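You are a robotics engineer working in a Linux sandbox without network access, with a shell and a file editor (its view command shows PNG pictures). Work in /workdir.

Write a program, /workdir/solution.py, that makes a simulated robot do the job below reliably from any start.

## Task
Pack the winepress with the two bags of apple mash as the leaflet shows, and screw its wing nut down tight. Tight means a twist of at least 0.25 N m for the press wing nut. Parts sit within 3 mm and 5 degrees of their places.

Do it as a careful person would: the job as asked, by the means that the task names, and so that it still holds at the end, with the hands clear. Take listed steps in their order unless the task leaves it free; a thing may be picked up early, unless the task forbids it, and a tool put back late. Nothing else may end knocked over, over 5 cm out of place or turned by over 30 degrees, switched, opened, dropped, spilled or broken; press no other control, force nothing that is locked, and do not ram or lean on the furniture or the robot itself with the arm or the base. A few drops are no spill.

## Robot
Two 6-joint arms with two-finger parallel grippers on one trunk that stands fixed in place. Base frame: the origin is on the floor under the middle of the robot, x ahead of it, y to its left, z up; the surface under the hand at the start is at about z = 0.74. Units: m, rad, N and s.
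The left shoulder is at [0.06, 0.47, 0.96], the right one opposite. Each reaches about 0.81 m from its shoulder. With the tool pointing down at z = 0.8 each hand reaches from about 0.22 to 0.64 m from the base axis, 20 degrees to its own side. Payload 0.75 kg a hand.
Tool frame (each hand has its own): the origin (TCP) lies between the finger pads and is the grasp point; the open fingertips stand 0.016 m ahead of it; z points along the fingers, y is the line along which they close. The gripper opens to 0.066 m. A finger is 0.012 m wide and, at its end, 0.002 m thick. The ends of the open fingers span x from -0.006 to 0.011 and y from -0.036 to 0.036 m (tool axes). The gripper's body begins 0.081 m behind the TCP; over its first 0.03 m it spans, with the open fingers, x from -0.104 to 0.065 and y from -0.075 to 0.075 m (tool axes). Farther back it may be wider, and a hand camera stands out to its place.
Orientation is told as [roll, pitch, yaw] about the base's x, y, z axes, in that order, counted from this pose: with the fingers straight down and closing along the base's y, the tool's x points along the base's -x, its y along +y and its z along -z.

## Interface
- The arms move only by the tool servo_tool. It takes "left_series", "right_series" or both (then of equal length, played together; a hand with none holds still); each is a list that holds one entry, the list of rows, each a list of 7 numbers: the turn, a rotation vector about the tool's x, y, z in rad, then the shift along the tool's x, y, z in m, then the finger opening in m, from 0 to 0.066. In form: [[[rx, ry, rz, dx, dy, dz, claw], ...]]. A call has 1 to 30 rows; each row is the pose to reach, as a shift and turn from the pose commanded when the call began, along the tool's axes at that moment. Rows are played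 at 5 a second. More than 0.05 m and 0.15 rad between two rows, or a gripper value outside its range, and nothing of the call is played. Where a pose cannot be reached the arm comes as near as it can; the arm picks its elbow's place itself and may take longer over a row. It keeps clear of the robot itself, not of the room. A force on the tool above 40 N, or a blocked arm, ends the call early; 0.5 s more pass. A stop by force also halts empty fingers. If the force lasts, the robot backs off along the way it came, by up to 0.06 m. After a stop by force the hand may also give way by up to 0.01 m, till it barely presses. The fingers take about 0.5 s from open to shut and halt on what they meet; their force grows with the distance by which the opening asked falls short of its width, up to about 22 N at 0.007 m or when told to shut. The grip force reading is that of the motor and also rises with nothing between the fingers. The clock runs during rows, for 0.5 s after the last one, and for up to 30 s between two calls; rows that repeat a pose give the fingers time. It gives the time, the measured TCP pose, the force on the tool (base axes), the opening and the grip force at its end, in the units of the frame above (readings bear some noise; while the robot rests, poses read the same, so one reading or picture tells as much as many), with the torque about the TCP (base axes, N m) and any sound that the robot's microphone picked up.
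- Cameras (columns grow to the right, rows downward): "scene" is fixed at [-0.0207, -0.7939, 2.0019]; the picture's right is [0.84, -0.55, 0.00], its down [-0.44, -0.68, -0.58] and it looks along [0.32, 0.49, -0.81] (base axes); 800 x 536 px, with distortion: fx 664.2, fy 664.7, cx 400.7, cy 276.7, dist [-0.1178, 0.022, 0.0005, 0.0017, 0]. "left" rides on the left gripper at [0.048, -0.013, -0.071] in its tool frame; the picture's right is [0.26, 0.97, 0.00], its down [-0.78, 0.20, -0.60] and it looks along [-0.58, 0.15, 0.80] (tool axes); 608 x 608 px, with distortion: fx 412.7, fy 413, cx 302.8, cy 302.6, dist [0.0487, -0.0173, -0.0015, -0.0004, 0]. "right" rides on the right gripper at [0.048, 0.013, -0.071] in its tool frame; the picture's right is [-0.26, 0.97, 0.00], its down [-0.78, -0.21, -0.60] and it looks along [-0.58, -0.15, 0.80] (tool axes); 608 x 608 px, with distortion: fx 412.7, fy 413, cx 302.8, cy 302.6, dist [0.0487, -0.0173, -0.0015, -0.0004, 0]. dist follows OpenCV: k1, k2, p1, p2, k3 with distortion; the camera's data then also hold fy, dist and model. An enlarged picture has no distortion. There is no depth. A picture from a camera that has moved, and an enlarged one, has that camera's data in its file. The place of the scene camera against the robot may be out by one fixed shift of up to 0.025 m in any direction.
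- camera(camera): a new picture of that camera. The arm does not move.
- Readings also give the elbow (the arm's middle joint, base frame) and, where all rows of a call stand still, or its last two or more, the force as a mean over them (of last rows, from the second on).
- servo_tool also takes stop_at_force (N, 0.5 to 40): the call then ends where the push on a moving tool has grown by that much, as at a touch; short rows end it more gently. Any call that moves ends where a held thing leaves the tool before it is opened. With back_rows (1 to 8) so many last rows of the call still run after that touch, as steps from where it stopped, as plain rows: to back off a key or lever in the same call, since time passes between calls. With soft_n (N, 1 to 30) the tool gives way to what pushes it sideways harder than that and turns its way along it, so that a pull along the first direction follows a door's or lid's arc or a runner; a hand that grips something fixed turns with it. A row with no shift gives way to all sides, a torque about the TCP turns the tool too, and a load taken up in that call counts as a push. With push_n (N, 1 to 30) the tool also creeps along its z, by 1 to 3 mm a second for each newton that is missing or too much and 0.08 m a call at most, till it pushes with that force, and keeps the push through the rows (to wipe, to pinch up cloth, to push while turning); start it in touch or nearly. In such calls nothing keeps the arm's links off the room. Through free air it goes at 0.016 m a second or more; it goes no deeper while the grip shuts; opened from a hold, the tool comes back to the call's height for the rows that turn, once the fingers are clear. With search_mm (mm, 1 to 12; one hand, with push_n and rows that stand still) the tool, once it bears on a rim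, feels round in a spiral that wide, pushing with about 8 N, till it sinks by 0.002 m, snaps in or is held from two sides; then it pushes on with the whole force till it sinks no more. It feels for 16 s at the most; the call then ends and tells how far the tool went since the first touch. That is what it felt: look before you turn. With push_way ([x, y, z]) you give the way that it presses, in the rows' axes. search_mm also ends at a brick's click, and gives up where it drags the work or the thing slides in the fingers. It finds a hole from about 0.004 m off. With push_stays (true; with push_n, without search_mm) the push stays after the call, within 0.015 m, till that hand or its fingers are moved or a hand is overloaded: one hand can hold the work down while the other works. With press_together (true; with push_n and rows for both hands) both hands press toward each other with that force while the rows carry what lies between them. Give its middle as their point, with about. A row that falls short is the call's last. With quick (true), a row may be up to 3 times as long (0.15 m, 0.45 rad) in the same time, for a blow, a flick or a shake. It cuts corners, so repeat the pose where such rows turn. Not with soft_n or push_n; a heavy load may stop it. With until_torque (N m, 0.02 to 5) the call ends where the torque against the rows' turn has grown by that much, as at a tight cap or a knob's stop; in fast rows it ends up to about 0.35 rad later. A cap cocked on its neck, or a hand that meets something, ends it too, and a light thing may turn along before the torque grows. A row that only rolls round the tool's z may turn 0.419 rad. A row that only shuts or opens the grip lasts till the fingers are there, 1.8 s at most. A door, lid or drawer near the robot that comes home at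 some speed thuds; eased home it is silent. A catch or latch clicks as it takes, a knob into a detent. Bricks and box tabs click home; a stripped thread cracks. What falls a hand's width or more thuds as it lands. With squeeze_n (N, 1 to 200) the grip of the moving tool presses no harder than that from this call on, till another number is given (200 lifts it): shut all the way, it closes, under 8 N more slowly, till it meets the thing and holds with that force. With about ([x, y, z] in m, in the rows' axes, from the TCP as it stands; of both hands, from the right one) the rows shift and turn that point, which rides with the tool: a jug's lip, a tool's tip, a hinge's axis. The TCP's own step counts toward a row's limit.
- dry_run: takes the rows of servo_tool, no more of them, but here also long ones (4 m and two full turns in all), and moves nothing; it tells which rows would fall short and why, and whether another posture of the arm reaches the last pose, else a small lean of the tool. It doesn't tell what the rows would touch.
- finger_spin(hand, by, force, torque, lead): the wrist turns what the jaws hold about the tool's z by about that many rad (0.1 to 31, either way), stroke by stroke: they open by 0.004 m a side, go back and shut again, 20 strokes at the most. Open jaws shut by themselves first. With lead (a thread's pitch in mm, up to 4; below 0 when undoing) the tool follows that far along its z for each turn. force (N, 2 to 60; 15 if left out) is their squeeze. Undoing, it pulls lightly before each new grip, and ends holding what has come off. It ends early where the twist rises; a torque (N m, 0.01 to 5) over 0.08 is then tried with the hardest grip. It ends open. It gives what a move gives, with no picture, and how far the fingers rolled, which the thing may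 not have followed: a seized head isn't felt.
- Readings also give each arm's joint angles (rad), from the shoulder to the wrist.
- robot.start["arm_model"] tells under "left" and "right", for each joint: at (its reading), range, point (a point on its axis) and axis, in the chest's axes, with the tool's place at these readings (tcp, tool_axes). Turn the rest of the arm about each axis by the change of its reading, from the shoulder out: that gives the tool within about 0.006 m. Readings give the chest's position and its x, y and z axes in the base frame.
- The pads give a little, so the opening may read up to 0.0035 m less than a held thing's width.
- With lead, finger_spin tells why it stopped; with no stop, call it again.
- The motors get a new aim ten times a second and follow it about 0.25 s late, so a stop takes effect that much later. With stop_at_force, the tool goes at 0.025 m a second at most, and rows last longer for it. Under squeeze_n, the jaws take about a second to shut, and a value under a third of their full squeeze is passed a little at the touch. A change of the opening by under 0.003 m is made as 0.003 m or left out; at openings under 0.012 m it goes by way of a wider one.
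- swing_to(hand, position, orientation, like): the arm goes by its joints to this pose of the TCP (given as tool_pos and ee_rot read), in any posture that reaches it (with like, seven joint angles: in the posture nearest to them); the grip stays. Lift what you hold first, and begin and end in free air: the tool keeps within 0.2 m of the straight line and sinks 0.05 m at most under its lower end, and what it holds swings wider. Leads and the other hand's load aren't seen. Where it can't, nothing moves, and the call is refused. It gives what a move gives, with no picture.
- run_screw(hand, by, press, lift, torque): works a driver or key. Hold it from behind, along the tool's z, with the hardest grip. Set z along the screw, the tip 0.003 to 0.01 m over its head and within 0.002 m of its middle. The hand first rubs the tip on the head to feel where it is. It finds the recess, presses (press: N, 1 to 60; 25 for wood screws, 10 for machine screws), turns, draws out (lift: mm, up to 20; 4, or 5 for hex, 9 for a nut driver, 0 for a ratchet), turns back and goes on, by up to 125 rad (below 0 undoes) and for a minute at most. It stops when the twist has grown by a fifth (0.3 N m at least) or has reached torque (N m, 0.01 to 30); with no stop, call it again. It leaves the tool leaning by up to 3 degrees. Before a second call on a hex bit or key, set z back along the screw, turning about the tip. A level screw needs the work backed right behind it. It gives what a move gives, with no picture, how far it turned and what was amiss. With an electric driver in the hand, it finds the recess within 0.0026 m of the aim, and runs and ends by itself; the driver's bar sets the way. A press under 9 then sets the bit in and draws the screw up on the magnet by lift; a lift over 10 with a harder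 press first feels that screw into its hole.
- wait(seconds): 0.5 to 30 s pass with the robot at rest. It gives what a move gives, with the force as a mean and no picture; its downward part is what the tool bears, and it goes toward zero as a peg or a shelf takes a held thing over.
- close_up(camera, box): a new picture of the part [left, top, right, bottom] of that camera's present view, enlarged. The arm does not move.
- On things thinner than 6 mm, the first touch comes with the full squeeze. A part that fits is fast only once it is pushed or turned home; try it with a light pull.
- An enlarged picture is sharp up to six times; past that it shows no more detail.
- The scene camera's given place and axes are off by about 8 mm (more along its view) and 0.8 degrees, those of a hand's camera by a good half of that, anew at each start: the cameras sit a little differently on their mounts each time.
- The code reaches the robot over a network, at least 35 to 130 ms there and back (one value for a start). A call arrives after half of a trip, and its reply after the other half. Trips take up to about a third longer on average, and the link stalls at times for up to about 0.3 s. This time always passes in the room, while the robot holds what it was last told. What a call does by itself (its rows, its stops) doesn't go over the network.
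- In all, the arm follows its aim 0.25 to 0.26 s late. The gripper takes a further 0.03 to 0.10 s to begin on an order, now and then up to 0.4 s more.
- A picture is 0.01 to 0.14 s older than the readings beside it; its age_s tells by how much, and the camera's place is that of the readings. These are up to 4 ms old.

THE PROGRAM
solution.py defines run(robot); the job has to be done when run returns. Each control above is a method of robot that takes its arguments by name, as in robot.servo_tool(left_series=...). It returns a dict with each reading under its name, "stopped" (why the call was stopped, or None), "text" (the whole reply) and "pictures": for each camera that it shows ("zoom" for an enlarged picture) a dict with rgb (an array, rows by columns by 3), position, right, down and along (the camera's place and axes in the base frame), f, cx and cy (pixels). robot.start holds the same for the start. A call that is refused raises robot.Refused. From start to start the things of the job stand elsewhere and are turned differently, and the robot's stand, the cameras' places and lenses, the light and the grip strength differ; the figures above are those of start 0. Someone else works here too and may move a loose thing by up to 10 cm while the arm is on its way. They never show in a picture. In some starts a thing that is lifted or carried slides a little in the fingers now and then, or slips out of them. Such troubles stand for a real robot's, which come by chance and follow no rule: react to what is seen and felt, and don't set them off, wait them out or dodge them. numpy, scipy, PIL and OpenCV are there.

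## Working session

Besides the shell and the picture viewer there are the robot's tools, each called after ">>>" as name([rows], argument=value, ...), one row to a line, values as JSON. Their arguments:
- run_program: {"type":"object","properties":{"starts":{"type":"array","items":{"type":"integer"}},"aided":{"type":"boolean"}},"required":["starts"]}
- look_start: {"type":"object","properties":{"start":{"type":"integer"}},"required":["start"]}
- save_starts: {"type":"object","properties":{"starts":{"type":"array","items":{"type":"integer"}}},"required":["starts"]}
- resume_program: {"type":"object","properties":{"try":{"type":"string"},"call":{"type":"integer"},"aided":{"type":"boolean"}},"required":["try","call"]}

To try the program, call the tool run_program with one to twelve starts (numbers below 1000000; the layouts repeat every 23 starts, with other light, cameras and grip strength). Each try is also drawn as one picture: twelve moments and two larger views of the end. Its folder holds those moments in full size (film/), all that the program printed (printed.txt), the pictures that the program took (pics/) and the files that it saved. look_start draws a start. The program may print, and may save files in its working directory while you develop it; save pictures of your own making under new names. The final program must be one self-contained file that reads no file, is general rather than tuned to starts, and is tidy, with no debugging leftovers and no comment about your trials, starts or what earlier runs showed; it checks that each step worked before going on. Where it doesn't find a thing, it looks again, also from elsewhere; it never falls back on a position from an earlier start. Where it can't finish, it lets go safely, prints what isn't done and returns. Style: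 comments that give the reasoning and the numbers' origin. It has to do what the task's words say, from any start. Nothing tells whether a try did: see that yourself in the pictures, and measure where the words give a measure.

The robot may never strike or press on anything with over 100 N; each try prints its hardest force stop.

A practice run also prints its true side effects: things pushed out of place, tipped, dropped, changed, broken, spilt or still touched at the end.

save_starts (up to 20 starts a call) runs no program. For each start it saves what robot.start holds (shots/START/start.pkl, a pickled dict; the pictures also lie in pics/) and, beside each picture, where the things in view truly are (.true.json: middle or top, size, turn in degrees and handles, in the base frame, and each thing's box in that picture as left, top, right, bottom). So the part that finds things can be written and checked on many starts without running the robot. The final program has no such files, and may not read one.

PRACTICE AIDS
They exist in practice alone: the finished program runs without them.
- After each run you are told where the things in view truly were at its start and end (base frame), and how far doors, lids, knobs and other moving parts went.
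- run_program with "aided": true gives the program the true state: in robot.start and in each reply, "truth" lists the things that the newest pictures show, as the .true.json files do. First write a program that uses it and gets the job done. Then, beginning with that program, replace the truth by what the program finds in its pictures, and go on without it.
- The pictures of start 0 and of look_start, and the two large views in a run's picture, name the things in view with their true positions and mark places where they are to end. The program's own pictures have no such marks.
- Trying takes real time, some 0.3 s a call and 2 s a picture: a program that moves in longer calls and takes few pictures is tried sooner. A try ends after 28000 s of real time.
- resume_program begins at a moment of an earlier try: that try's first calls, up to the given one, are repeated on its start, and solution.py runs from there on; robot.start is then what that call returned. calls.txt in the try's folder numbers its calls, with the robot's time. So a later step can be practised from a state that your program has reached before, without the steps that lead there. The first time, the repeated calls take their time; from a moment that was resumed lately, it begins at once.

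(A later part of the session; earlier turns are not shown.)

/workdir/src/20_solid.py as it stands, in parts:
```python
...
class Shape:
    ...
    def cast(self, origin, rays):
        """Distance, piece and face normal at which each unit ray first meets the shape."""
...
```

```bash
cd /workdir && cat src/70_bench.py
```

```text
# ---------------------------------------------------------------- knowing where everything is

PLAIN_MATCH = 0.3                   # least score at which the press counts as seen; a perfect match gives 1


def spread_of(across, up, tilt, yaw):
    return np.array([across * MM, across * MM, up * MM, tilt * DEG, tilt * DEG, yaw * DEG])


def as_hiders(bodies):
    return [Body(body.shape, body.pose) for body in bodies]


def loosen(views, spot):
    """Let a fit correct these hand cameras by what the arm's model may be out, a hand's length away."""
    for view in views:
        view.camera.expect(view.camera.guess, spread_of(1.5, 1.5, 0.3, 0.3), pose(spot))


class Bench:
    """The work top as the program knows it. The press, where the scene camera first sees it, fixes
    the frame; each arm is then calibrated against the press."""

    def __init__(self, robot):
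        self.robot, self.arms = robot, [Arm(robot, name) for name in ("left", "right")]
        self.arms[0].twin, self.arms[1].twin = self.arms[::-1]
        self.scene = Node(stated_pose(robot.start["pictures"]["scene"]))
        self.fixtures, self.things, self.chance = [], [], np.random.default_rng(0)
        self.mishaps, self.lost = [], []        # spots at which something went wrong, and parts lost sight of

    def bodies(self, without=()):
        return self.fixtures + [thing for thing in self.things if thing not in without]

    def room(self, arm, without=(), alone=True):
        return Room(arm, self.bodies([*without, arm.load]) + ([] if alone else arm.twin.bodies()), self.area)

    # -- moving about

    def travel(self, arm, goal, berth=WIDE):
        arm.fix, arm.watching = np.eye(4), False
        for q in self.room(arm, alone=False).route(goal, berth):
            arm.follow([q], 0.35 if arm.load else 0.8)

    def park(self, arm):
        if abs(arm.goal - arm.parked).max() > 0.1:
            self.travel(arm, arm.parked)

    def viewpoints(self, arm, spot, distances, berth, also=()):
        """Clear postures in which the hand's camera sees a spot, above the fingers in its picture."""
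        count, chance, room = 1500, self.chance, self.room(arm, alone=False)
        away = unit(chance.normal(0, 0.6, (count, 3)) + UP + unit(arm.base[:3, 3] - spot) * 0.6)
        right = unit(np.cross(away, chance.normal(size=(count, 3))))
        cameras = pose(spot + away * chance.uniform(*distances, (count, 1)),
                       np.stack([right, np.cross(right, away), -away], -1) @ about(0, -14 * DEG))
        tools = cameras @ inv(arm.mount)
        q = arm.joints(tools)[(strain(arm, [tools, tools]) < 0.5) & (tools[:, 2, 2] < -0.4)][:160]
        room.bodies += also
        return q[room.clearance(q, arm.opening, fine=False, far=berth + MM) > berth] if len(q) else q

    def watch(self, arm, targets):
        """One picture tells a held part's distance poorly, and the fingers hide much of it. So post the
        other hand where it sees most of the part at these poses, and across this hand's line of sight."""
        watcher, shape, tools = arm.twin, arm.load.shape, targets @ inv(arm.grip)
        hands = [arm.bodies(arm.joints(tool)) for tool in (*tools, backed(tools[-1], LOOK))]
        spot, points = apply(targets[-1], shape.middle), shape.cloud(shape.radius / 5)
        watcher.opening = WIDE_OPEN
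        options = self.viewpoints(watcher, spot, (0.17, 0.27), 0.025, sum(hands, []))

        def merit(q):
            eye = (watcher.tool(q) @ watcher.mount)[:3, 3]
            shown = [np.mean(trace([Body(shape, at), *hand, *self.bodies([arm.load])], eye, unit(apply(at, points) - eye))[1] == 0)
                     for at, hand in list(zip(targets, hands))[-2:]]
            return sum(shown) * norm(np.cross(unit(eye - spot), unit((tools[-1] @ arm.mount)[:3, 3] - spot))) / norm(eye - spot)

        if len(options):
            self.travel(watcher, max(options, key=merit))
            watcher.watching = True

    # -- pictures

    def overview(self, sharp=False):
        """The scene camera's view; a sharp one is pieced together from four enlarged quarters."""
        whole = self.robot.camera(camera="scene")["pictures"]["scene"]
        height, width = whole["rgb"].shape[:2]
        boxes = [[int(v) for v in (x * width, y * height, (x + 0.51) * width, (y + 0.51) * height)]
                 for x in (0, 0.49) for y in (0, 0.49)] if sharp else []
        view = stitched(whole, [self.robot.close_up(camera="scene", box=box)["pictures"]["zoom"] for box in boxes], self.scene)
        view.blockers = [body for arm in self.arms for body in arm.bodies()]
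        view.gain = view.focal * MM / (self.scene.pose[2, 3] - TABLE) * 0.8
        return view

    def clear_overview(self):
        """A sharp one of the whole top. A parked arm that still hides some of it gets out of the way meanwhile."""
        eye, spots = self.scene.pose[:3, 3], np.stack(np.meshgrid(np.arange(0.22, 0.8, 0.03), np.arange(-0.6, 0.6, 0.03), TABLE), -1)
        in_the_way = [arm for arm in self.arms if trace(arm.bodies(), eye, unit(spots.reshape(-1, 3) - eye))[1].max() >= 0]
        for arm in in_the_way:
            arm.follow(arm.retreat)
        view = self.overview(sharp=True)
        for arm in in_the_way:
            arm.follow([arm.retreat[0], arm.parked])
        return view

    def look(self, arm, spot):
        """The hand camera's view, from where the arm's model puts it."""
        view = View(self.robot.camera(camera=arm.name)["pictures"][arm.name], Node(arm.tool() @ arm.mount))
        view.riders, view.blockers = arm.fingers(inv(arm.mount)), arm.twin.bodies()
        view.gain = view.focal * MM / max(norm(spot - view.camera.pose[:3, 3]), 0.09)
        return view

    def refit(self, views, spot, across, thing=None, within=0.16):
        """Fit the loose parts near a spot to the hand's views. The arm's own error is taken up by
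        the parts, so that they are right as seen from this hand."""
        near = [t for t in self.things if t is thing or not t.place and norm(t.middle - spot) < within]
        for t in near:
            t.expect(t.pose, spread_of(across, 1.3, 0.5, across) if t.upright and not self.held(t) else spread_of(*[across] * 4))
        every = fit(views, self.bodies(), (2 * across, across, 2))
        for t in near:
            count, share = support(every, t)
            t.expect(t.pose if count > 25 and share > t.least_share else t.guess)
        return every

    def locate(self, thing, views, across):
        count, share = support(self.refit(views, thing.middle, across, thing), thing)
        if count < 12 or share < thing.least_share:
            self.lose(thing)
            raise Trouble(f"the {thing.kind.name} is not where it was")

    def views_of_press(self, arm, doubtful=None):
        """This hand's view and the watching one's, their cameras corrected against the press. The arm's model
        is good to about 0.7 mm at the fingertips. The parts in the press may have been nudged, so they are fitted too."""
        lookers, views = [arm] + [arm.twin] * arm.twin.watching, []
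        for looker, slack in zip(lookers, (0.7, 1.5)):
            looker.fix = np.eye(4)
            spot = apply(arm.tool(), PAD)
            views.append(self.look(looker, spot))
            views[-1].camera.expect(views[-1].camera.pose, spread_of(slack, slack, 0.25, 0.25), pose(spot))
        seated = {t: t.pose for t in self.things if t.place and t.resting and t is not doubtful}
        for t, before in seated.items():
            t.expect(t.inspected, spread_of(1.2, 0.05, 0.05, 1))
            t.pose = before
        others = as_hiders(t for t in self.things if t not in seated and t is not arm.load)
        if arm.load:                    # seen by both cameras, it ties them together
            others.append(Body(arm.load.shape, arm.tool() @ arm.grip, spread_of(2, 2, 2, 2), arm.load.rough))
        every = fit(views, [*self.fixtures, *seated, *others], (5, 2))
        for t, before in seated.items():
            count, share = support(every, t)
            t.expect(t.pose if count > 60 and share > 0.7 else before)
        arm.fix = views[0].camera.pose @ inv(views[0].camera.guess)
        for view in views:
            view.camera.expect(view.camera.pose)
        return views

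    def see_load(self, arm, views):
        """Find how the held part lies in the hand. The pads fix it across the closing line, but it may slide
        along them and pivot. It is expected where it was last known for sure, unless another pose is plainly better."""
        tool, load, sure = arm.tool(), arm.load, len(views) > 1
        hiders = as_hiders(self.bodies([load]))

        def tried(start, slack, reaches):
            body = Body(load.shape, tool @ arm.gripped, rough=load.rough)
            body.expect(body.pose, np.array([slack * MM, 0.7 * MM, slack * MM, DEG, 1.5 * slack * DEG, 2 * DEG]), tool @ pose(PAD))
            body.pose = tool @ start
            count, share = support(fit(views, [body] + hiders, reaches), body)
            return share * min(count / 20, 1), inv(tool) @ body.pose

        share, grip = tried(arm.grip, 2.5 if sure else 1.5, (4, 1.5))
        if share < min(arm.grip_seen - 0.06, 0.85):
            pivots = [pose(PAD) @ pose(rot=about(1, angle * DEG)) @ pose(-PAD) @ arm.grip for angle in (0, 10, -10, 20, -20)]
            other = max((tried(start, 5, (10, 5, 1.5)) for start in pivots), key=lambda result: result[0])
            if other[0] > max(share + 0.06, 0.62):
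                (share, grip), sure = other, True
        if share > 0.5:
            arm.grip, arm.grip_seen, arm.gripped = grip, share, grip if sure else arm.gripped
        load.expect(tool @ arm.grip)
        return share > 0.5

    def inspect(self, thing, views, buried=False):
        """Fit a part that has been put in: once level on its seat, which gives the sharper answer,
        and once free. It rests on its seat unless the free fit matches clearly better. One that is
        `buried` under others can't have gone; if it matches poorly, it lies in their shadow."""
        seated = flat(*thing.middle[:2], thing.place.frame[2, 3], yaw_of(thing.pose)) @ pose(-thing.shape.middle * (1, 1, 0))
        results = []
        for at, spread, bonus in ((seated, spread_of(3, 0.1, 0.1, 3), 0.1), (thing.pose, spread_of(3, 3, 3, 3), 0)):
            thing.expect(at, spread)
            results.append((support(fit(views, self.bodies(), (7, 3, 1.5)), thing)[1] + bonus, bonus > 0, thing.pose))
        share, level, at = max(results, key=lambda result: result[0])
        if share < 0.6 and buried:
            thing.expect(thing.inspected)
            return True
        thing.expect(at)
        thing.inspected = at
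        thing.resting = level or thing.kind is NUTS and at[2, 3] < seated[2, 3]      # it may be some way down its thread
        if share < 0.6:
            self.lose(thing)
        return share >= 0.6

    def undisturbed(self):
        """Whether the scene camera shows no bare table where a loose part should lie."""
        view = self.overview()
        # The scene camera's error moves the outlines by some millimetres, so only table well clear of anything counts.
        green = ndimage.minimum_filter(colour_chances(view.rgb)[..., GREEN], int(12 * view.gain) | 1)
        for thing in (t for t in self.things if not t.place and t.kind is not PINS):
            pixels = view.project(apply(thing.pose, thing.shape.cloud(9 * MM)))
            pixels = pixels[view.inside(pixels)]
            pixels = pixels[trace([thing] + view.hiders, self.scene.pose[:3, 3], view.rays(pixels))[1] == 0].round().astype(int)
            if len(pixels) > 10 and green[pixels[:, 1], pixels[:, 0]].mean() > 0.55:
                return False
        return True

    # -- when something is not where it was

    def missing(self, kind):
        return kind.count - sum(thing.kind is kind for thing in self.things)

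    def held(self, thing):
        return any(arm.load is thing for arm in self.arms)

    def lose(self, thing):
        if self.held(thing):
            return
        self.things.remove(thing)
        self.mishaps.append(thing.middle)
        self.lost.append(thing)
        for pin in [t for t in self.things if thing.kind is HOLDERS and t.kind is PINS and norm(t.middle - thing.middle) < 0.05]:
            self.things.remove(pin)

    def survey(self):
        """Strike out the loose parts that the scene camera no longer shows, then look for all that
        is missing: where it was last seen, where the scene camera hints, and all round the press."""
        for arm in self.arms:
            self.park(arm)
        view, ring = self.clear_overview(), [about(2, angle) @ (0.15, 0, 0) for angle in np.arange(6) * 60 * DEG]
        for thing in [t for t in self.things if not t.place and t.kind is not PINS]:
            trial = Body(thing.shape, thing.pose, spread_of(5, 1, 1, 4), thing.rough)
            count, share = support(fit([view], [trial] + as_hiders(self.bodies([thing])), (8, 4)), trial)
            if count > 12 and share < 0.6:
                self.lose(thing)
        evidence, seen = Evidence(view, self.bodies(), self.area), []
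        top = apply(self.press.pose, (0, 0, 0.13))
        hints = [spot for kind in filter(self.missing, KINDS) for spot in evidence.leads(kind.shape)]
        below = [np.r_[spot[:2], TABLE + 0.02] for spot in self.mishaps]
        if any(norm((spot - top)[:2]) < 0.16 and spot[2] > TABLE + 0.06 for spot in self.mishaps):
            self.check_press()
        for spot in hints[:1] + below + hints[1:] + [top, *apply(self.press.pose, ring)]:
            if any(map(self.missing, KINDS)) and all(norm(spot - other) > 0.05 for other in seen):
                self.examine(spot)
                seen.append(spot)
        self.mishaps, self.lost = [], [thing for thing in self.lost if self.missing(thing.kind)]

    def look_round(self, spot, distances):
        """Up to three views of a spot: from above, and from two sides that differ as much as may be."""
        offers = []
        for arm in self.arms:
            arm.opening = WIDE_OPEN
            options = self.viewpoints(arm, spot, distances, 0.035)
            sides = unit((arm.tool(options) @ arm.mount)[:, :3, 3] - spot)
            steep = sides[:, 2] > min(0.72, np.median(np.r_[sides[:, 2], 0]))
            offers.append((np.sum(sides[:, 2] > 0.72) - 100 * norm(arm.base[:3, 3] - spot), arm, options[steep], sides[steep]))
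        _, arm, options, sides = max(offers, key=lambda offer: offer[0])
        self.park(arm.twin)
        views = []
        for _ in range(min(len(options), 3)):
            used = [unit(view.camera.pose[:3, 3] - spot) for view in views]
            self.travel(arm, options[(np.minimum(norm(sides[:, None] - used).min(1), 0.7) if used else sides[:, 2]).argmax()])
            views.append(self.look(arm, spot))
        return views

    def check_press(self):
        """Measure the parts in the press once more, now from above and with no hand in the way."""
        spot = apply(self.press.pose, (0, 0, 0.13))
        views = self.look_round(spot, (0.19, 0.25))
        self.inspect_all(views, spot)
        for thing in self.things:
            thing.checked = True

    def inspect_all(self, views, spot):
        seated = [t for t in self.things if t.place and t.kind is not NUTS]
        for t in seated:
            t.expect(t.pose, spread_of(2, 0.1, 0.1, 2) if t.resting else spread_of(3, 3, 3, 3))
        loosen(views, spot)
        every = fit(views, self.fixtures + seated + as_hiders(t for t in self.things if t not in seated), (6, 3, 1.5))
        for view in views:
            view.camera.expect(view.camera.pose)
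        plain = [t for t in seated if support(every, t)[0] > (40 if t.kind is PINS else 120)]
        for t in seated:
            t.expect(t.pose if t in plain else t.guess)
        for t in plain:
            self.inspect(t, views, self.buried(t))

    def buried(self, thing):
        gaps = (t.middle - thing.middle for t in self.things if t.place and t.resting)
        return any(gap[2] > MM and norm(gap[:2]) < 44 * MM for gap in gaps)

    def examine(self, spot):
        """Add the missing parts that lie near a spot."""
        views = self.look_round(spot, (0.24, 0.32))
        if views:
            self.refit(views, spot, 5)
            self.add_missing(views, spot)

    def add_missing(self, views, spot):
        for kind in KINDS:
            for _ in range(self.missing(kind)):
                thing = kind is PINS and self.pin_in_hole(views) or self.make_out(kind, views, spot)
                if thing is None:
                    break
                self.things.append(thing)
                for place in self.vacancies(kind):
                    if offset(kind.shape, thing.pose, place.target(place.nearest_turn(thing.pose))) < (18 if kind is NUTS else 12) * MM:
                        thing.place = place
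                        self.inspect(thing, views)
                        break

    def vacancies(self, kind):
        return [p for places in self.steps for p in places if p.kind is kind and not any(t.place is p for t in self.things)]

    def pin_in_hole(self, views):
        """A pin not yet known that stands in the holder or the baskets' sockets, where only its head shows, or None."""
        holes = [t.pose @ hole for t in self.things for hole in HOLES if t.kind is HOLDERS]
        holes += [place.target(place.turns[0]) for place in self.vacancies(PINS) if not self.vacancies(BASKETS)]
        for pin in (Thing(PINS, at) for at in holes):
            if all(norm(pin.middle - t.middle) > 0.02 for t in self.things if t.kind is PINS):
                pin.expect(pin.pose, spread_of(3, 3, 3, 3), pose(pin.middle))
                count, share = support(fit(views, [pin] + as_hiders(self.bodies()), (7, 4, 2)), pin)
                pin.expect(pin.pose)
                if count > 40 and share > pin.least_share:
                    return pin
        return None

    def make_out(self, kind, views, spot):
        """The part of this kind that the views show near a spot, lying in any attitude, or None."""
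        shape, hiders = kind.shape, as_hiders(self.bodies())
        evidences = [Evidence(view, hiders, self.area) for view in views]
        usual = [place.target(place.turns[0]) for place in self.vacancies(kind)] + [t.pose for t in self.lost if t.kind is kind]
        flips = [pose(shape.middle, about(axis, np.pi)) @ pose(-shape.middle) for axis in range(3)]

        def tried(at):
            thing = Thing(kind, at)
            thing.expect(at, spread_of(6, 6, 8, 8), pose(thing.middle))
            loosen(views, thing.middle)
            count, share = support(fit(views, [thing] + hiders, (9, 4, 2)), thing)
            points = apply(thing.pose, shape.cloud(shape.radius / 9))[None].astype(np.float32)
            sound = (gaps_to(points[0, :, None], hiders, MM) < -4 * MM).mean() < 0.2
            stray = sum(evidence.cover(shape, points)[0] for evidence in evidences) / (len(views) * shape.radius ** 2)
            for view in views:
                view.camera.expect(view.camera.guess)
            likely = sound and stray > 0.05
            return count * (share - 0.4) * (1 if likely else 0.01), thing, likely and count * (share - 0.6) > 8

        starts = [settled(shape, at) for at in tumbled(shape, evidences, spot, self.chance)]
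        starts += [at for at in usual if norm(at[:3, 3] - spot) < 0.2]
        best = max((tried(at) for at in starts), key=lambda result: result[0])
        # The best may still be the wrong way round, or caught on a neighbouring edge.
        jolts = [step(self.chance.normal(0, (0.08 * shape.radius,) * 3 + (0.08, 0.08, 0.2))) for _ in range(10)]
        for change in flips + jolts:
            best = max(best, tried(settled(shape, best[1].pose @ change)), key=lambda result: result[0])
        for change in flips:
            best = max(best, tried(best[1].pose @ change), key=lambda result: result[0])
        _, thing, plain = best
        at = thing.pose @ flips[0] if kind.two_faced and thing.pose[2, 2] < 0 else thing.pose
        middle = apply(at, shape.middle)
        if at[2, 2] > np.cos(5 * DEG) and abs(at[2, 3] - TABLE) < 8 * MM:
            at = pose(middle, about(2, yaw_of(at))) @ pose(-shape.middle)
        thing.expect(at)
        return thing if plain else None

    # -- at the start

    def set_up(self):
        for arm in self.arms:
            arm.anchor()
            arm.follow([arm.parked])
        view = self.clear_overview()
        self.area = table_area(view)
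        self.find_fixtures(view)
        self.steps = leaflet_steps(self.press.pose)
        self.find_parts(view)
        views = [view]
        for arm in self.arms:
            self.see_fingers(arm)
            views += self.calibrate(arm)
            self.park(arm)
        # The hands' views also put the loose parts right, and through them the scene camera.
        self.scene.expect(self.scene.pose, spread_of(10, 15, 1, 1.5), self.press.pose)
        for across in (7, 4):
            self.refit(views, self.press.pose[:3, 3], across, within=1.0)
        self.scene.expect(self.scene.pose)
        self.area = table_area(view)

    def spot_press(self, evidence):
        """Roughly where the press stands. If the scene camera doesn't show it plainly, the hands look from
        high above. Uncalibrated as they are, they serve best to tell which of its doubtful matches is meant."""
        found = evidence.matches(PRESS, tries=3)
        if found and found[0][0] > PLAIN_MATCH:
            return found[0][1]
        for y in (0.15, -0.15):
            views = self.look_round(np.array([0.45, y, TABLE + 0.15]), (0.35, 0.45))
            for arm in self.arms:
                self.park(arm)
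            for view in views:
                for score, at in Evidence(view, [], self.area).matches(PRESS, tries=3):
                    if score > PLAIN_MATCH:
                        return next((match for _, match in found if norm((match - at)[:3, 3]) < 0.08), at)
        raise Trouble("the press is not in sight")

    def find_fixtures(self, view):
        evidence = Evidence(view, [], self.area)
        at = self.spot_press(evidence)
        # Its three feet fit in three ways; the spout and the rib tell which is right.
        options = [Body(PRESS, at @ flat(yaw=yaw), spread_of(8, 0.01, 0.01, 8), 0.3 * MM) for yaw in (0, 120 * DEG, -120 * DEG)]
        self.press = max(options, key=lambda body: np.prod(support(fit([view], [body], (12, 6, 4)), body)))
        self.press.expect(self.press.pose)
        evidence.account_for([self.press])
        self.fixtures = [self.press] + [Body(LEAFLET, at) for _, at in evidence.matches(LEAFLET, tries=3)[:1]]

    def find_parts(self, view):
        """The parts that stand upright on the table. The surest go first, and what they account
        for is no longer mistaken for a piece of their neighbours in the second round."""
        for least in (0.45, 0.25):
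            evidence, found = Evidence(view, self.bodies(), self.area), []
            hiders = as_hiders(self.bodies())
            for kind in filter(self.missing, KINDS[:-1]):
                shape = FULL_HOLDER if kind is HOLDERS else kind.shape
                for score, at in evidence.matches(shape, kind.period)[:kind.count + 3]:
                    body = Body(shape, at, spread_of(5, 0.01, 0.01, 6), kind.rough)
                    count, share = support(fit([view], [body] + hiders, (8, 4)), body)
                    found += [(score * share, kind, body.pose)] if count * (share - 0.6) > 3 else []
            for merit, kind, at in sorted(found, key=lambda match: -match[0] * match[1].shape.radius ** 0.5):
                points = apply(at, kind.shape.cloud(9 * MM))[:, None].astype(np.float32)
                if merit > least and self.missing(kind) and (gaps_to(points, self.bodies(), MM) < 0).mean() < 0.1:
                    self.things.append(Thing(kind, at))
        self.things += [Thing(PINS, thing.pose @ hole) for thing in self.things if thing.kind is HOLDERS for hole in HOLES]

    def see_fingers(self, arm):
        """Where the camera sits on the hand, from how it sees the fingertips at two openings."""
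        for opening in (0.024, WIDE_OPEN):
            arm.set_fingers(opening)
            view = self.look(arm, arm.tool()[:3, 3])
            tool = arm.tool()
            tips = arm.fingers(tool, FINGER_TIPS, rough=0.3 * MM)
            view.riders, view.blockers = [], arm.fingers(tool, FINGER_ROOTS)
            results = []
            for depth in (0, 8 * MM, -8 * MM):
                view.camera.expect(tool @ arm.mount @ flat(z=depth), spread_of(7, 7, 0.7, 0.7))
                _, share = support(fit([view], tips, (14, 8, 4, 1.5)), *tips)
                results.append((share, inv(tool) @ view.camera.pose, view.camera.information))
            share, mount, information = max(results, key=lambda result: result[0])
            if share > 0.7:
                arm.sightings.append((None, mount, information))
                arm.calibrate()

    def calibrate(self, arm):
        """Look at the press from postures that differ as much as may be. Until the first looks
        have told otherwise, the hand may be 6 degrees and several centimetres from its readings.
        Returns the views."""
        postures, views = [], []
        for _ in range(14):
            rough = len(postures) < 2
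            berth = (0.09, 0.06, 0.04)[min(len(postures), 2)]
            spot = apply(self.press.pose, (0, 0, 0.07))
            options = self.viewpoints(arm, spot, (0.3, 0.45) if rough else (0.22, 0.4), berth)
            novelty = norm((options[:, None] - np.array(postures or [arm.goal])) * (2, 2, 2, 1, 1, 0.3)).min(1)
            try:
                self.travel(arm, options[novelty.argmax() if postures else novelty.argsort()[self.chance.integers(5)]], berth)
            except Trouble:             # another posture will do as well
                arm.anchor()
                continue
            view = self.look(arm, spot)
            view.camera.expect(view.camera.pose, spread_of(*((30, 30, 6, 6) if rough else (10, 10, 2, 2))))
            align(view, self.bodies(), (14 if rough else 5) * DEG, (10 if rough else 3) * DEG)
            count, share = support(fit([view], self.fixtures + as_hiders(self.things), (25, 12, 5, 2)), self.press)
            if count > 100 and share > 0.55:
                arm.sightings.append((arm.q, view.camera.pose, view.camera.information))
                arm.calibrate()
                postures.append(arm.q)
                views.append(view)
            if len(postures) == 7:
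                for q, view in zip(postures, views):
                    view.camera.expect(arm.tool(q) @ arm.mount)
                return views
        raise Trouble(f"the {arm.name} hand's camera does not make out the press")
```

View /workdir/runs/046_start16103/pics/006_scene.png

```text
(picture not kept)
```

```bash
cd /workdir && cat src/35_view.py
```

```text
# ---------------------------------------------------------------- pictures

def colour_table():
    """The chance of each colour class for every RGB value, in steps of 4. Each class has its
    usual log(R/G) and log(G/B), and how common it is, at five levels of log brightness."""
    levels = (3.0, 4.0, 4.7, 5.3, 5.55)
    palette = {GREEN: ((-.17, -.17, -.17, -.10, -.06), (.33, .32, .27, .19, .13), (.1, .6, 2., 2., 1.), 0.75),
               RED: ((1.85, 1.5, 1.05, .65, .6), (.15, .28, .21, .10, .10), (2., 2., 2., .3, .0), 3.0),
               WOOD: ((.50, .39, .31, .14, .04), (.80, .68, .53, .34, .15), (.3, .7, 1., 1.5, 1.5), 1.1),
               BROWN: ((.68, .52, .42, .26, .18), (.85, .69, .57, .44, .35), (.3, 1., 1.2, .4, .1), 1.1),
               CLOTH: ((.18, .14, .11, .08, .03), (.45, .36, .29, .19, .06), (.0, .1, .7, 1.5, 1.5), 1.0),
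               PAPER: ((.08, .08, .07, .05, .01), (.08, .08, .08, .05, .01), (.0, .0, .3, 1.2, 1.2), 1.0),
               BLACK: ((.10, .08, .05, .04, .02), (.13, .09, .05, .02, .01), (1.5, 1.5, .7, .1, .1), 1.0)}
    logs = np.log(np.indices((64, 64, 64), np.float32) * 4 + 9.5)
    bright = logs.mean(0)
    spread = np.interp(bright, levels, (0.16, 0.09, 0.065, 0.05, 0.04))
    density = np.full((64, 64, 64, OTHER + 1), 2e-3, np.float32)
    for colour, (red, yellow, common, wider) in palette.items():
        red, yellow, common = (np.interp(bright, levels, row) for row in (red, yellow, common))
        miss = ((logs[0] - logs[1] - red) / wider) ** 2 + ((logs[1] - logs[2] - yellow) / 1.25) ** 2
        density[..., colour] += common * np.exp(-0.5 * miss / spread ** 2)
    return density / density.sum(-1, keepdims=True)


COLOURS = colour_table()
# Pale wood, brown wood, cloth and paper shade into one another, and black iron shines white in
# places. So a pixel of one class (row) counts in part for another (column).
ALIKE = np.eye(OTHER + 1, dtype=np.float32)
ALIKE[WOOD, BROWN] = ALIKE[BROWN, WOOD] = 0.7
ALIKE[WOOD, CLOTH] = ALIKE[CLOTH, WOOD] = ALIKE[CLOTH, PAPER] = ALIKE[PAPER, CLOTH] = 0.6
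ALIKE[PAPER, BLACK] = ALIKE[PAPER, WOOD] = ALIKE[BLACK, PAPER] = 0.4


def colour_chances(rgb):
    index = rgb.astype(np.uint8) >> 2
    return COLOURS[index[..., 0], index[..., 1], index[..., 2]]


class View:
    """One picture, freed of lens distortion, and the camera that took it."""

    def __init__(self, picture, camera):
        self.focal, self.centre = picture["f"], np.array([picture["cx"], picture["cy"]])
        self.camera, self.gain = camera, 1.0        # gain: pixels to a millimetre where it matters
        self.blockers, self.riders = [], []         # parts of the robot in the room, and on the camera
        rgb = np.asarray(picture["rgb"], np.uint8)
        self.size = np.array(rgb.shape[1::-1])
        if picture.get("dist") is not None:
            lens, plain = (np.array([[self.focal, 0, self.centre[0]], [0, fy, self.centre[1]], [0, 0, 1]])
                           for fy in (picture.get("fy", self.focal), self.focal))
            maps = cv2.initUndistortRectifyMap(lens, np.array(picture["dist"], float), None, plain,
                                               tuple(self.size), cv2.CV_32FC1)
            rgb = cv2.remap(rgb, *maps, cv2.INTER_CUBIC, borderMode=cv2.BORDER_REPLICATE)
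        self.rgb = cv2.GaussianBlur(rgb.astype(np.float32), (0, 0), 0.7)

    @property
    def hiders(self):
        return self.blockers + [Body(b.shape, self.camera.pose @ b.pose) for b in self.riders]

    def flatten(self, seen):
        return seen[..., :2] / np.maximum(seen[..., 2:], 1e-3) * self.focal + self.centre

    def project(self, points):
        return self.flatten(apply(inv(self.camera.pose), points))

    def rays(self, pixels):
        plane = (np.asarray(pixels, float) - self.centre) / self.focal
        return unit(np.concatenate([plane, np.ones_like(plane[..., :1])], -1)) @ self.camera.pose[:3, :3].T

    def on_level(self, pixels, height):
        origin, rays = self.camera.pose[:3, 3], self.rays(pixels)
        return origin + rays * (height - origin[2]) / np.minimum(rays[..., 2:], -1e-3)

    def grid(self, stride):
        return np.stack(np.meshgrid(*(np.arange(0, n, stride) for n in self.size)), -1)

    def inside(self, pixels, margin=0):
        return ((pixels >= margin) & (pixels <= self.size - 1 - margin)).all(-1)


def stated_pose(picture):
    return pose(picture["position"], square([picture[k] for k in ("right", "down", "along")]))


def stitched(whole, tiles, camera):
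    """One view at twice the size, with enlarged pictures of the same camera pasted in."""
    view = View(whole, camera)
    view.rgb = cv2.resize(view.rgb, None, fx=2, fy=2, interpolation=cv2.INTER_LINEAR)
    view.focal, view.centre, view.size = 2 * view.focal, 2 * view.centre + 0.5, 2 * view.size
    for tile in (View(picture, camera) for picture in tiles):
        scale = view.focal / tile.focal
        cv2.warpAffine(tile.rgb, np.c_[scale * np.eye(2), view.centre - scale * tile.centre], tuple(view.size),
                       view.rgb, borderMode=cv2.BORDER_TRANSPARENT)
    return view
```

```bash
cd /workdir && cat > dev/cast.py <<'EOF'
import glob, numpy as np, cv2, os, sys, pickle
from PIL import Image
out = {}
for d in sorted(glob.glob('/workdir/runs/0*') + glob.glob('/workdir/shots/*')):
    s = os.path.basename(d).split('start')[-1]
    if s in out: continue
    r = {}
    for cam in ('scene', 'left', 'right'):
        f = d + '/pics/000_%s.png' % cam
        if not os.path.exists(f): break
        im = np.asarray(Image.open(f).convert('RGB')).astype(np.float32)
        im = cv2.GaussianBlur(im, (0, 0), 2)[::4, ::4]
        L = np.log(im + 8); rg, gb = L[..., 0] - L[..., 1], L[..., 1] - L[..., 2]
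        g = (gb - rg > 0.22) & (rg < 0.12) & (L.mean(-1) > 3.8)
        r[cam] = (g.mean(), np.median(rg[g]) if g.any() else 9, np.median(gb[g]) if g.any() else 9, np.median(L.mean(-1)[g]) if g.any() else 0)
    else: out[s] = (d, r)
pickle.dump(out, open('/workdir/dev/cast.pkl', 'wb'))
print(len(out))
for cam in ('scene', 'left', 'right'):
    A = np.array([v[1][cam] for v in out.values()]); A = A[A[:, 0] > .03]
    print(cam, len(A)); print(np.percentile(A, (0, 2, 10, 50, 90, 98, 100), axis=0).round(3))
    ks = sorted((k for k in out if out[k][1][cam][0] > .03), key=lambda k: out[k][1][cam][1])
    print([(k, np.round(out[k][1][cam], 2).tolist()) for k in ks[:3] + ks[-5:]])
EOF
python3 dev/cast.py; grep -n "colour_chances\|View(" src/*.py | cut -c1-170
```

```text
72
scene 72
[[ 1.870e-01 -2.230e-01  1.530e-01  4.714e+00]
 [ 2.170e-01 -1.860e-01  1.680e-01  4.781e+00]
 [ 2.370e-01 -1.690e-01  2.080e-01  4.893e+00]
 [ 2.710e-01 -1.290e-01  2.560e-01  5.032e+00]
 [ 3.630e-01 -8.900e-02  3.320e-01  5.175e+00]
 [ 3.970e-01 -5.300e-02  3.620e-01  5.238e+00]
 [ 4.120e-01 -2.000e-03  3.690e-01  5.246e+00]]
[('267', [0.25, -0.22, 0.23, 4.76]), ('3', [0.3, -0.19, 0.15, 5.15]), ('284', [0.34, -0.18, 0.2, 5.09]), ('16111', [0.26, -0.07, 0.28, 5.17]), ('249', [0.39, -0.06, 0.37, 4.96]), ('280', [0.26, -0.06, 0.36, 4.91]), ('278', [0.27, -0.05, 0.29, 5.1]), ('16103', [0.3, -0.0, 0.36, 5.03])]
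left 72
[[ 0.339 -0.258  0.209  4.535]
 [ 0.391 -0.23   0.211  4.614]
 [ 0.41  -0.206  0.24   4.726]
 [ 0.474 -0.162  0.29   4.837]
 [ 0.536 -0.106  0.351  5.023]
 [ 0.557 -0.087  0.396  5.133]
 [ 0.572 -0.077  0.409  5.183]]
[('286', [0.47, -0.26, 0.25, 4.73]), ('18', [0.54, -0.24, 0.28, 4.73]), ('10', [0.52, -0.22, 0.26, 4.75]), ('16', [0.48, -0.1, 0.27, 5.08]), ('247', [0.47, -0.1, 0.38, 5.0]), ('16105', [0.39, -0.09, 0.31, 5.0]), ('269', [0.41, -0.09, 0.34, 4.86]), ('278', [0.51, -0.08, 0.34, 5.05])]
right 72
[[ 0.285 -0.23   0.184  4.793]
 [ 0.292 -0.223  0.19   4.794]
 [ 0.345 -0.201  0.208  4.872]
 [ 0.384 -0.138  0.265  4.971]
 [ 0.404 -0.093  0.319  5.112]
 [ 0.415 -0.056  0.357  5.168]
 [ 0.422  0.034  0.366  5.256]]
[('286', [0.4, -0.23, 0.22, 4.88]), ('284', [0.37, -0.23, 0.19, 4.89]), ('263', [0.39, -0.22, 0.19, 5.07]), ('16111', [0.41, -0.08, 0.27, 5.16]), ('244', [0.37, -0.07, 0.31, 4.79]), ('7', [0.39, -0.07, 0.31, 5.18]), ('278', [0.4, -0.05, 0.29, 5.26]), ('16101', [0.38, 0.03, 0.35, 4.95])]
src/35_view.py:36:def colour_chances(rgb):
src/35_view.py:89:    view = View(whole, camera)
src/35_view.py:92:    for tile in (View(picture, camera) for picture in tiles):
src/40_fit.py:111:        chance = colour_chances(rgb) @ ALIKE ** 2
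src/40_fit.py:194:    chance = colour_chances(small) @ ALIKE
src/45_search.py:15:        self.like = np.dstack([shrunk(layer, self.stride) for layer in np.dsplit(colour_chances(view.rgb), 2)]) @ ALIKE
src/45_search.py:174:    green = ndimage.binary_opening(shrunk(colour_chances(view.rgb)[..., GREEN], 4) > 0.7, iterations=3)
src/70_bench.py:107:        view = View(self.robot.camera(camera=arm.name)["pictures"][arm.name], Node(arm.tool() @ arm.mount))
src/70_bench.py:203:        green = ndimage.minimum_filter(colour_chances(view.rgb)[..., GREEN], int(12 * view.gain) | 1)
```

```bash
cd /workdir && cat > dev/cast2.py <<'EOF'
import glob, numpy as np, cv2, sys
from PIL import Image
levels = (3.0, 4.0, 4.7, 5.3, 5.55)
def cast(f):
    im = np.asarray(Image.open(f).convert('RGB')).astype(np.float32)
    im = cv2.GaussianBlur(im, (0, 0), 2)[::4, ::4]
    L = np.log(im + 8); rg, gb, b = L[..., 0] - L[..., 1], L[..., 1] - L[..., 2], L.mean(-1)
    g = (gb - rg > 0.22) & (rg < 0.14) & (b > 4.2)
    if g.mean() < .05: return None
    return g.mean(), np.median((rg - np.interp(b, levels, (-.17, -.17, -.17, -.10, -.06)))[g]), np.median((gb - np.interp(b, levels, (.33, .32, .27, .19, .13)))[g]), np.median(b[g])
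for d in sys.argv[1:]:
    d = glob.glob('/workdir/runs/*_start' + d)[-1]
    for cam in ('scene', 'zoom', 'left', 'right'):
        fs = sorted(glob.glob(d + '/pics/*_%s.png' % cam)); fs = fs[::max(len(fs) // 30, 1)]
        A = np.array([c for c in map(cast, fs) if c])
        if len(A): print(d[-12:], cam, len(A), 'first', A[0].round(2), 'med', np.median(A, 0).round(2), 'sd', A.std(0).round(3), 'min', A.min(0).round(2), 'max', A.max(0).round(2))
EOF
python3 dev/cast2.py 16101 286 278 284 16103
```

```text
5_start16101 scene 29 first [ 0.22 -0.02  0.01  5.09] med [ 0.24 -0.02  0.01  5.16] sd [0.01  0.002 0.006 0.034] min [ 0.22 -0.02 -0.    5.09] max [ 0.26 -0.02  0.02  5.21]
5_start16101 zoom 12 first [ 0.14 -0.02  0.03  4.8 ] med [ 0.2  -0.02 -0.    5.2 ] sd [0.115 0.003 0.029 0.213] min [ 0.06 -0.03 -0.04  4.8 ] max [ 0.36 -0.02  0.03  5.32]
5_start16101 left 30 first [0.45 0.   0.06 4.97] med [0.16 0.01 0.03 5.1 ] sd [0.132 0.011 0.022 0.099] min [ 0.06 -0.01 -0.02  4.84] max [0.47 0.03 0.06 5.21]
5_start16101 right 32 first [0.38 0.17 0.11 4.96] med [0.21 0.17 0.11 5.  ] sd [0.085 0.008 0.019 0.116] min [0.06 0.16 0.08 4.77] max [0.38 0.19 0.16 5.21]
046_start286 scene 29 first [ 0.27 -0.02 -0.    4.88] med [ 0.28 -0.02 -0.    4.9 ] sd [0.014 0.001 0.002 0.021] min [ 0.26 -0.02 -0.01  4.86] max [ 0.31 -0.02  0.    4.95]
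046_start286 zoom 8 first [ 0.23 -0.03  0.01  4.68] med [ 0.21 -0.02  0.    4.79] sd [0.212 0.005 0.01  0.133] min [ 0.06 -0.03 -0.01  4.67] max [ 0.63 -0.01  0.01  5.  ]
046_start286 left 28 first [ 0.46 -0.1  -0.02  4.74] med [ 0.14 -0.08 -0.03  4.99] sd [0.126 0.011 0.013 0.131] min [ 0.07 -0.1  -0.05  4.57] max [ 0.54 -0.06  0.    5.16]
046_start286 right 33 first [ 0.41 -0.08 -0.03  4.89] med [ 0.25 -0.08 -0.02  4.89] sd [0.13  0.01  0.011 0.144] min [ 0.08 -0.11 -0.05  4.53] max [ 0.58 -0.06  0.    5.09]
045_start278 scene 32 first [0.27 0.07 0.07 5.1 ] med [0.28 0.07 0.07 5.12] sd [0.012 0.001 0.005 0.016] min [0.26 0.07 0.06 5.07] max [0.31 0.07 0.08 5.15]
045_start278 zoom 8 first [0.19 0.07 0.11 4.96] med [0.2  0.07 0.08 5.04] sd [0.224 0.004 0.033 0.169] min [0.06 0.07 0.05 4.75] max [0.65 0.08 0.12 5.18]
045_start278 left 27 first [0.5  0.05 0.11 5.06] med [0.22 0.06 0.06 5.22] sd [0.147 0.007 0.022 0.088] min [0.06 0.04 0.04 4.98] max [0.56 0.07 0.12 5.31]
045_start278 right 32 first [0.4  0.05 0.1  5.26] med [0.29 0.05 0.1  5.27] sd [0.103 0.01  0.022 0.087] min [0.11 0.04 0.05 5.08] max [0.56 0.07 0.15 5.42]
046_start284 scene 32 first [ 0.33 -0.05 -0.01  5.1 ] med [ 0.36 -0.06 -0.02  5.09] sd [0.019 0.001 0.002 0.022] min [ 0.32 -0.06 -0.02  5.04] max [ 0.4  -0.05 -0.01  5.13]
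046_start284 zoom 8 first [ 0.4  -0.06  0.    4.84] med [ 0.32 -0.06 -0.02  5.08] sd [0.182 0.007 0.014 0.127] min [ 0.15 -0.07 -0.04  4.84] max [ 0.63 -0.05  0.    5.19]
046_start284 left 37 first [ 0.5  -0.05  0.03  5.  ] med [ 0.1  -0.04  0.02  5.04] sd [0.127 0.008 0.014 0.129] min [ 0.06 -0.05 -0.01  4.73] max [ 0.5  -0.02  0.04  5.32]
046_start284 right 32 first [ 0.36 -0.08 -0.06  4.9 ] med [ 0.27 -0.07 -0.06  5.01] sd [0.127 0.008 0.013 0.114] min [ 0.13 -0.1  -0.08  4.71] max [ 0.6  -0.06 -0.03  5.15]
6_start16103 scene 2 first [0.3  0.13 0.13 5.03] med [0.31 0.13 0.13 5.05] sd [0.01  0.001 0.001 0.017] min [0.3  0.13 0.13 5.03] max [0.32 0.13 0.13 5.06]
6_start16103 zoom 4 first [0.27 0.13 0.15 4.89] med [0.23 0.13 0.13 5.01] sd [0.22  0.007 0.022 0.174] min [0.08 0.13 0.1  4.72] max [0.66 0.15 0.15 5.14]
6_start16103 left 1 first [0.43 0.03 0.09 4.85] med [0.43 0.03 0.09 4.85] sd [0. 0. 0. 0.] min [0.43 0.03 0.09 4.85] max [0.43 0.03 0.09 4.85]
6_start16103 right 1 first [ 0.39 -0.01  0.05  5.06] med [ 0.39 -0.01  0.05  5.06] sd [0. 0. 0. 0.] min [ 0.39 -0.01  0.05  5.06] max [ 0.39 -0.01  0.05  5.06]
```

```bash
cd /workdir && cat src/40_fit.py
```

```text
# ---------------------------------------------------------------- fitting models to pictures

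class Node:
    """A pose that pictures can correct. `guess` and `spread` (three shifts in m, three turns in rad)
    say what is known beforehand; without a spread it is held fixed. The spread counts in the
    room's axes, or in `frame` where one is given."""

    def __init__(self, at, spread=None):
        self.expect(at, spread)

    def expect(self, at, spread=None, frame=None):
        self.pose, self.guess, self.spread = at.copy(), at.copy(), spread
        if spread is not None:
            local = inv(pose(at[:3, 3]) if frame is None else frame) @ at
            self.root = np.kron(np.eye(2), local[:3, :3])
            self.root[:3, 3:] = np.cross(local[:3, 3], local[:3, :3].T).T
            self.root /= np.array(spread)[:, None]


class Body(Node):
    """A shape at a pose. `rough` is how far the real surface departs from the model; a body
    without it only hides what lies behind it."""

    def __init__(self, shape, at, spread=None, rough=None):
        super().__init__(at, spread)
        self.shape, self.rough = shape, rough


def offset(shape, a, b):
    """The farthest that any corner of a shape at one pose is from where another would have it."""
    return norm(apply(a, shape.corners) - apply(b, shape.corners)).max()


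def trace(bodies, origin, rays):
    """What each ray meets first: distance, body (-1: the table or the room), piece, colour, normal."""
    with np.errstate(divide="ignore"):
        depth = np.where(rays[:, 2] < -0.02, (TABLE - origin[2]) / rays[:, 2], 9.0)
    body, piece = np.full(len(rays), -1), np.zeros(len(rays), int)
    colour, normal = np.where(depth < 9, GREEN, OTHER), np.tile(UP, (len(rays), 1))
    for index, b in enumerate(bodies):
        to = apply(b.pose, b.shape.middle) - origin
        near = np.flatnonzero((rays @ to) ** 2 > to @ to - b.shape.radius ** 2)
        if len(near):
            d, p, n = b.shape.cast(apply(inv(b.pose), origin), rays[near] @ b.pose[:3, :3])
            hit = d < depth[near]
            near = near[hit]
            depth[near], body[near], piece[near] = d[hit], index, p[hit]
            colour[near], normal[near] = b.shape.colour[p[hit]], n[hit] @ b.pose[:3, :3].T
    return depth, body, piece, colour, normal


class Lines:
    """Short search lines across the edges of the bodies that one view should show, each with
    the best few places at which the picture has such an edge."""

    def __init__(self, view, bodies, reach, spacing=7.0):
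        self.view, self.bodies, self.reach = view, bodies, reach
        found = [self.sample(i, b, spacing) for i, b in enumerate(bodies) if b.rough]
        self.body, self.edge, self.share, self.point, self.pixel, self.normal, self.range, piece = (
            np.concatenate(column) for column in zip(*found))
        origin = view.camera.pose[:3, 3]
        a, b = (trace(bodies, origin, view.rays(self.pixel + side * self.normal)) for side in (-1.2, 1.2))
        # An edge shows if its own piece lies on one side of it, nothing hides the other side, and the two
        # sides differ in colour, slope or distance. A bag has only its outline, even where a face is edge-on.
        slack = 1.5 * MM + 6 * self.range / view.focal
        for s in (a, b):
            s[0][:] = np.where((s[1] == self.body) & (s[3] == CLOTH), self.range, s[0])
        own = [(s[1] == self.body) & (s[2] == piece) & (abs(s[0] - self.range) < 2 * slack) for s in (a, b)]
        free = np.minimum(a[0], b[0]) > self.range - slack
        differ = (a[3] != b[3]) | ((a[4] * b[4]).sum(1) < 0.85) | (abs(a[0] - b[0]) > 2 * slack)
        folds = (a[3] == CLOTH) & (b[3] == CLOTH)
        keep = (own[0] | own[1]) & free & differ & ~folds
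        for name in ("body", "edge", "share", "point", "pixel", "normal", "range"):
            setattr(self, name, getattr(self, name)[keep])
        self.colours = np.c_[a[3], b[3]][keep]
        rough = np.array([body.rough or 0 for body in bodies])
        self.noise = np.hypot(0.6, rough[self.body] * view.focal / self.range)
        self.offset, self.score = self.search(int(reach))

    def sample(self, index, body, spacing):
        shape, view = body.shape, self.view
        to_camera = inv(view.camera.pose) @ body.pose
        eye = inv(to_camera)[:3, 3]
        front = (shape.planes[:, :3] @ eye > shape.planes[:, 3])[shape.sides]
        crease = np.prod(shape.planes[shape.sides, :3], axis=1).sum(1) < 0.85
        ends = apply(to_camera, shape.corners)[shape.edges]
        edge = np.flatnonzero(((front[:, 0] != front[:, 1]) | (front.all(1) & crease))
                              & (ends[:, :, 2].min(1) > 0.02))
        span = np.diff(view.flatten(ends[edge]), axis=1)[:, 0]
        count = np.minimum(np.floor(norm(span) / spacing + 0.7), 150).astype(int)
        which = np.repeat(np.arange(len(edge)), count)
        share = (np.arange(len(which)) - (np.cumsum(count) - count)[which] + 0.5) / count[which]
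        edge, tips = edge[which], shape.corners[shape.edges[edge[which]]]
        point = tips[:, 0] + share[:, None] * (tips[:, 1] - tips[:, 0])
        seen = apply(to_camera, point)
        pixel = view.flatten(seen)
        columns = (np.full(len(edge), index), edge, share, point, pixel,
                   unit(span[which, ::-1] * (1, -1)), norm(seen), shape.owner[edge])
        return [column[view.inside(pixel, 5)] for column in columns]

    def search(self, reach, keep=4):
        if not len(self.pixel):
            return np.zeros((0, keep)), np.zeros((0, keep))
        along = np.arange(-reach - 4, reach + 5)
        grid = (self.pixel[:, None] + along[:, None] * self.normal[:, None]).astype(np.float32)
        aside = (1.5 * self.normal[:, None, ::-1] * (1, -1)).astype(np.float32)
        rgb = sum(cv2.remap(self.view.rgb, grid + k * aside, None, cv2.INTER_LINEAR,
                            borderMode=cv2.BORDER_REPLICATE) for k in (-1, 0, 1)) / 3
        chance = colour_chances(rgb) @ ALIKE ** 2
        rows = np.arange(len(rgb))
        a, b = (chance[rows, :, self.colours[:, k]] for k in (0, 1))
        # Behind a body there may be anything, so the table's side need only differ from the body.
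        loose = np.isin(self.colours, (GREEN, OTHER))
        a, b = (np.where(loose[:, k, None], np.maximum(x, 0.5 * (1 - y)), x)
                for k, x, y in ((0, a, b), (1, b, a)))
        before, after = (ndimage.uniform_filter1d(x, 2, axis=1) for x in (a, b))
        fits = np.sqrt(np.maximum(before[:, 2:-6] * after[:, 7:-1], 0))
        slope = norm(rgb[:, 2:] - rgb[:, :-2])
        left, mid, right = slope[:, 2:-4], slope[:, 3:-3], slope[:, 4:-2]
        contrast = mid / (rgb[:, 4:-4].mean(2) + 40)
        score = contrast ** 2 / (contrast ** 2 + 0.15 ** 2) * (fits + 0.02)
        score *= (mid >= left) & (mid > right)
        score *= np.where(self.colours[:, :1] == self.colours[:, 1:], 0.5, 1.0)
        offset = along[4:-4] + 0.5 * (right - left) / np.maximum(2 * mid - left - right, 1e-6)
        best = np.argsort(-score, axis=1)[:, :keep]
        return offset[rows[:, None], best], score[rows[:, None], best]

    def measure(self, blur):
        """Per line: the miss in pixels, its weight, and its slopes against camera and body."""
        view = self.view
        frames = np.array([inv(view.camera.pose) @ b.pose for b in self.bodies])[self.body]
        seen = np.einsum("nij,nj->ni", frames[:, :3, :3], self.point) + frames[:, :3, 3]
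        now = ((view.flatten(seen) - self.pixel) * self.normal).sum(1)
        width = np.hypot(blur, 1.5 * self.noise)
        miss = self.offset - now[:, None]
        chance = self.score * np.exp(-0.5 * (miss / width[:, None]) ** 2)
        total = chance.sum(1)
        self.match = total / (total + 0.08)
        self.miss = (chance * miss).sum(1) / (total + 1e-12)
        pull = np.c_[self.normal, -(self.normal * seen[:, :2]).sum(1) / seen[:, 2]] * view.focal / seen[:, 2:]
        in_body = np.einsum("ni,nij->nj", pull, frames[:, :3, :3])
        # Neighbouring lines share their errors, so about six of them count as one.
        weight = self.match / (6 * (self.noise ** 2 + 0.25 * blur ** 2))
        return (self.miss, weight, np.c_[-pull, np.cross(pull, seen)],
                np.c_[in_body, np.cross(self.point, in_body)])


def fit(views, bodies, reaches=(12, 5)):
    """Correct the free cameras and bodies together so that the models' edges lie on the pictures'.
    Each round searches `reach` mm to both sides and narrows its choice step by step."""
    nodes = [n for n in dict.fromkeys([v.camera for v in views] + bodies) if n.spread is not None]
    slot = {n: slice(6 * k, 6 * k + 6) for k, n in enumerate(nodes)}
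    for reach in reaches:
        every = [Lines(v, bodies + v.hiders, max(reach * v.gain, 3)) for v in views]
        for share in np.geomspace(1 / 2, 1 / 8, 6):
            hessian, gradient = np.zeros((6 * len(nodes),) * 2), np.zeros(6 * len(nodes))
            for lines in every:
                miss, weight, by_camera, by_body = lines.measure(max(share * lines.reach, 0.6))
                slopes = np.zeros((len(miss), 6 * len(nodes)))
                if lines.view.camera in slot:
                    slopes[:, slot[lines.view.camera]] = by_camera
                for index, body in enumerate(lines.bodies):
                    if body in slot:
                        slopes[lines.body == index, slot[body]] = by_body[lines.body == index]
                hessian += slopes.T @ (slopes * weight[:, None])
                gradient += slopes.T @ (weight * miss)
            for n in nodes:
                n.information = hessian[slot[n], slot[n]].copy()
                hessian[slot[n], slot[n]] += n.root.T @ n.root
                gradient[slot[n]] += n.root.T @ n.root @ step_of(inv(n.pose) @ n.guess)
            cov = np.linalg.inv(hessian) if nodes else None
            for n in nodes:
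                n.pose = n.pose @ step(cov[slot[n]] @ gradient)
    for lines in every:
        lines.measure(max(0.4 * lines.view.gain, 0.8))
    return every


def support(every, *bodies):
    """How many lines should show these bodies, and the share of them that found their edge."""
    match = np.concatenate([lines.match[np.isin(lines.body, [k for k, b in enumerate(lines.bodies) if b in bodies])]
                            for lines in every])
    return len(match), (match > 0.5).mean() if len(match) else 0.0


def align(view, bodies, angle, roll):
    """Turn the camera by up to `angle` (and `roll` about its axis) to where the colours of the
    picture best match those of the bodies: a start for fit() that needs no nearby edges."""
    stride = 6
    grid = view.grid(stride)
    small = cv2.blur(view.rgb, (3, 3))[::stride, ::stride]
    chance = colour_chances(small) @ ALIKE
    hidden = trace(view.hiders, view.camera.pose[:3, 3], view.rays(grid.reshape(-1, 2)))[1] >= 0
    chance[hidden.reshape(small.shape[:2])] = 0.4
    chance = np.pad(cv2.GaussianBlur(chance, (0, 0), 0.7), ((1, 1), (1, 1), (0, 0)), constant_values=0.4)
    for scale in (1.0, 0.3):
        rays = view.rays(grid.reshape(-1, 2))
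        _, body, _, colour, _ = trace(bodies, view.camera.pose[:3, 3], rays)
        near = ndimage.binary_dilation((body >= 0).reshape(small.shape[:2]), iterations=2).ravel()
        use = np.flatnonzero(near & (colour != OTHER))
        if not len(use):
            return
        use = use[::1 + len(use) // 1200]
        local = (rays[use] @ view.camera.pose[:3, :3]).astype(np.float32)
        tilts = np.linspace(-1, 1, 13) * angle * scale
        turns = np.stack(np.meshgrid(tilts, tilts, np.linspace(-1, 1, 5) * roll * scale), -1).reshape(-1, 3)
        cell = view.flatten(local @ Rotation.from_rotvec(turns).as_matrix().astype(np.float32)) / stride
        u, v = (np.clip(cell[..., k] + 1.5, 0, chance.shape[1 - k] - 1).astype(int) for k in (0, 1))
        best = chance[v, u, colour[use]].mean(1).argmax()
        view.camera.pose = view.camera.pose @ pose(rot=turn(turns[best]))
```

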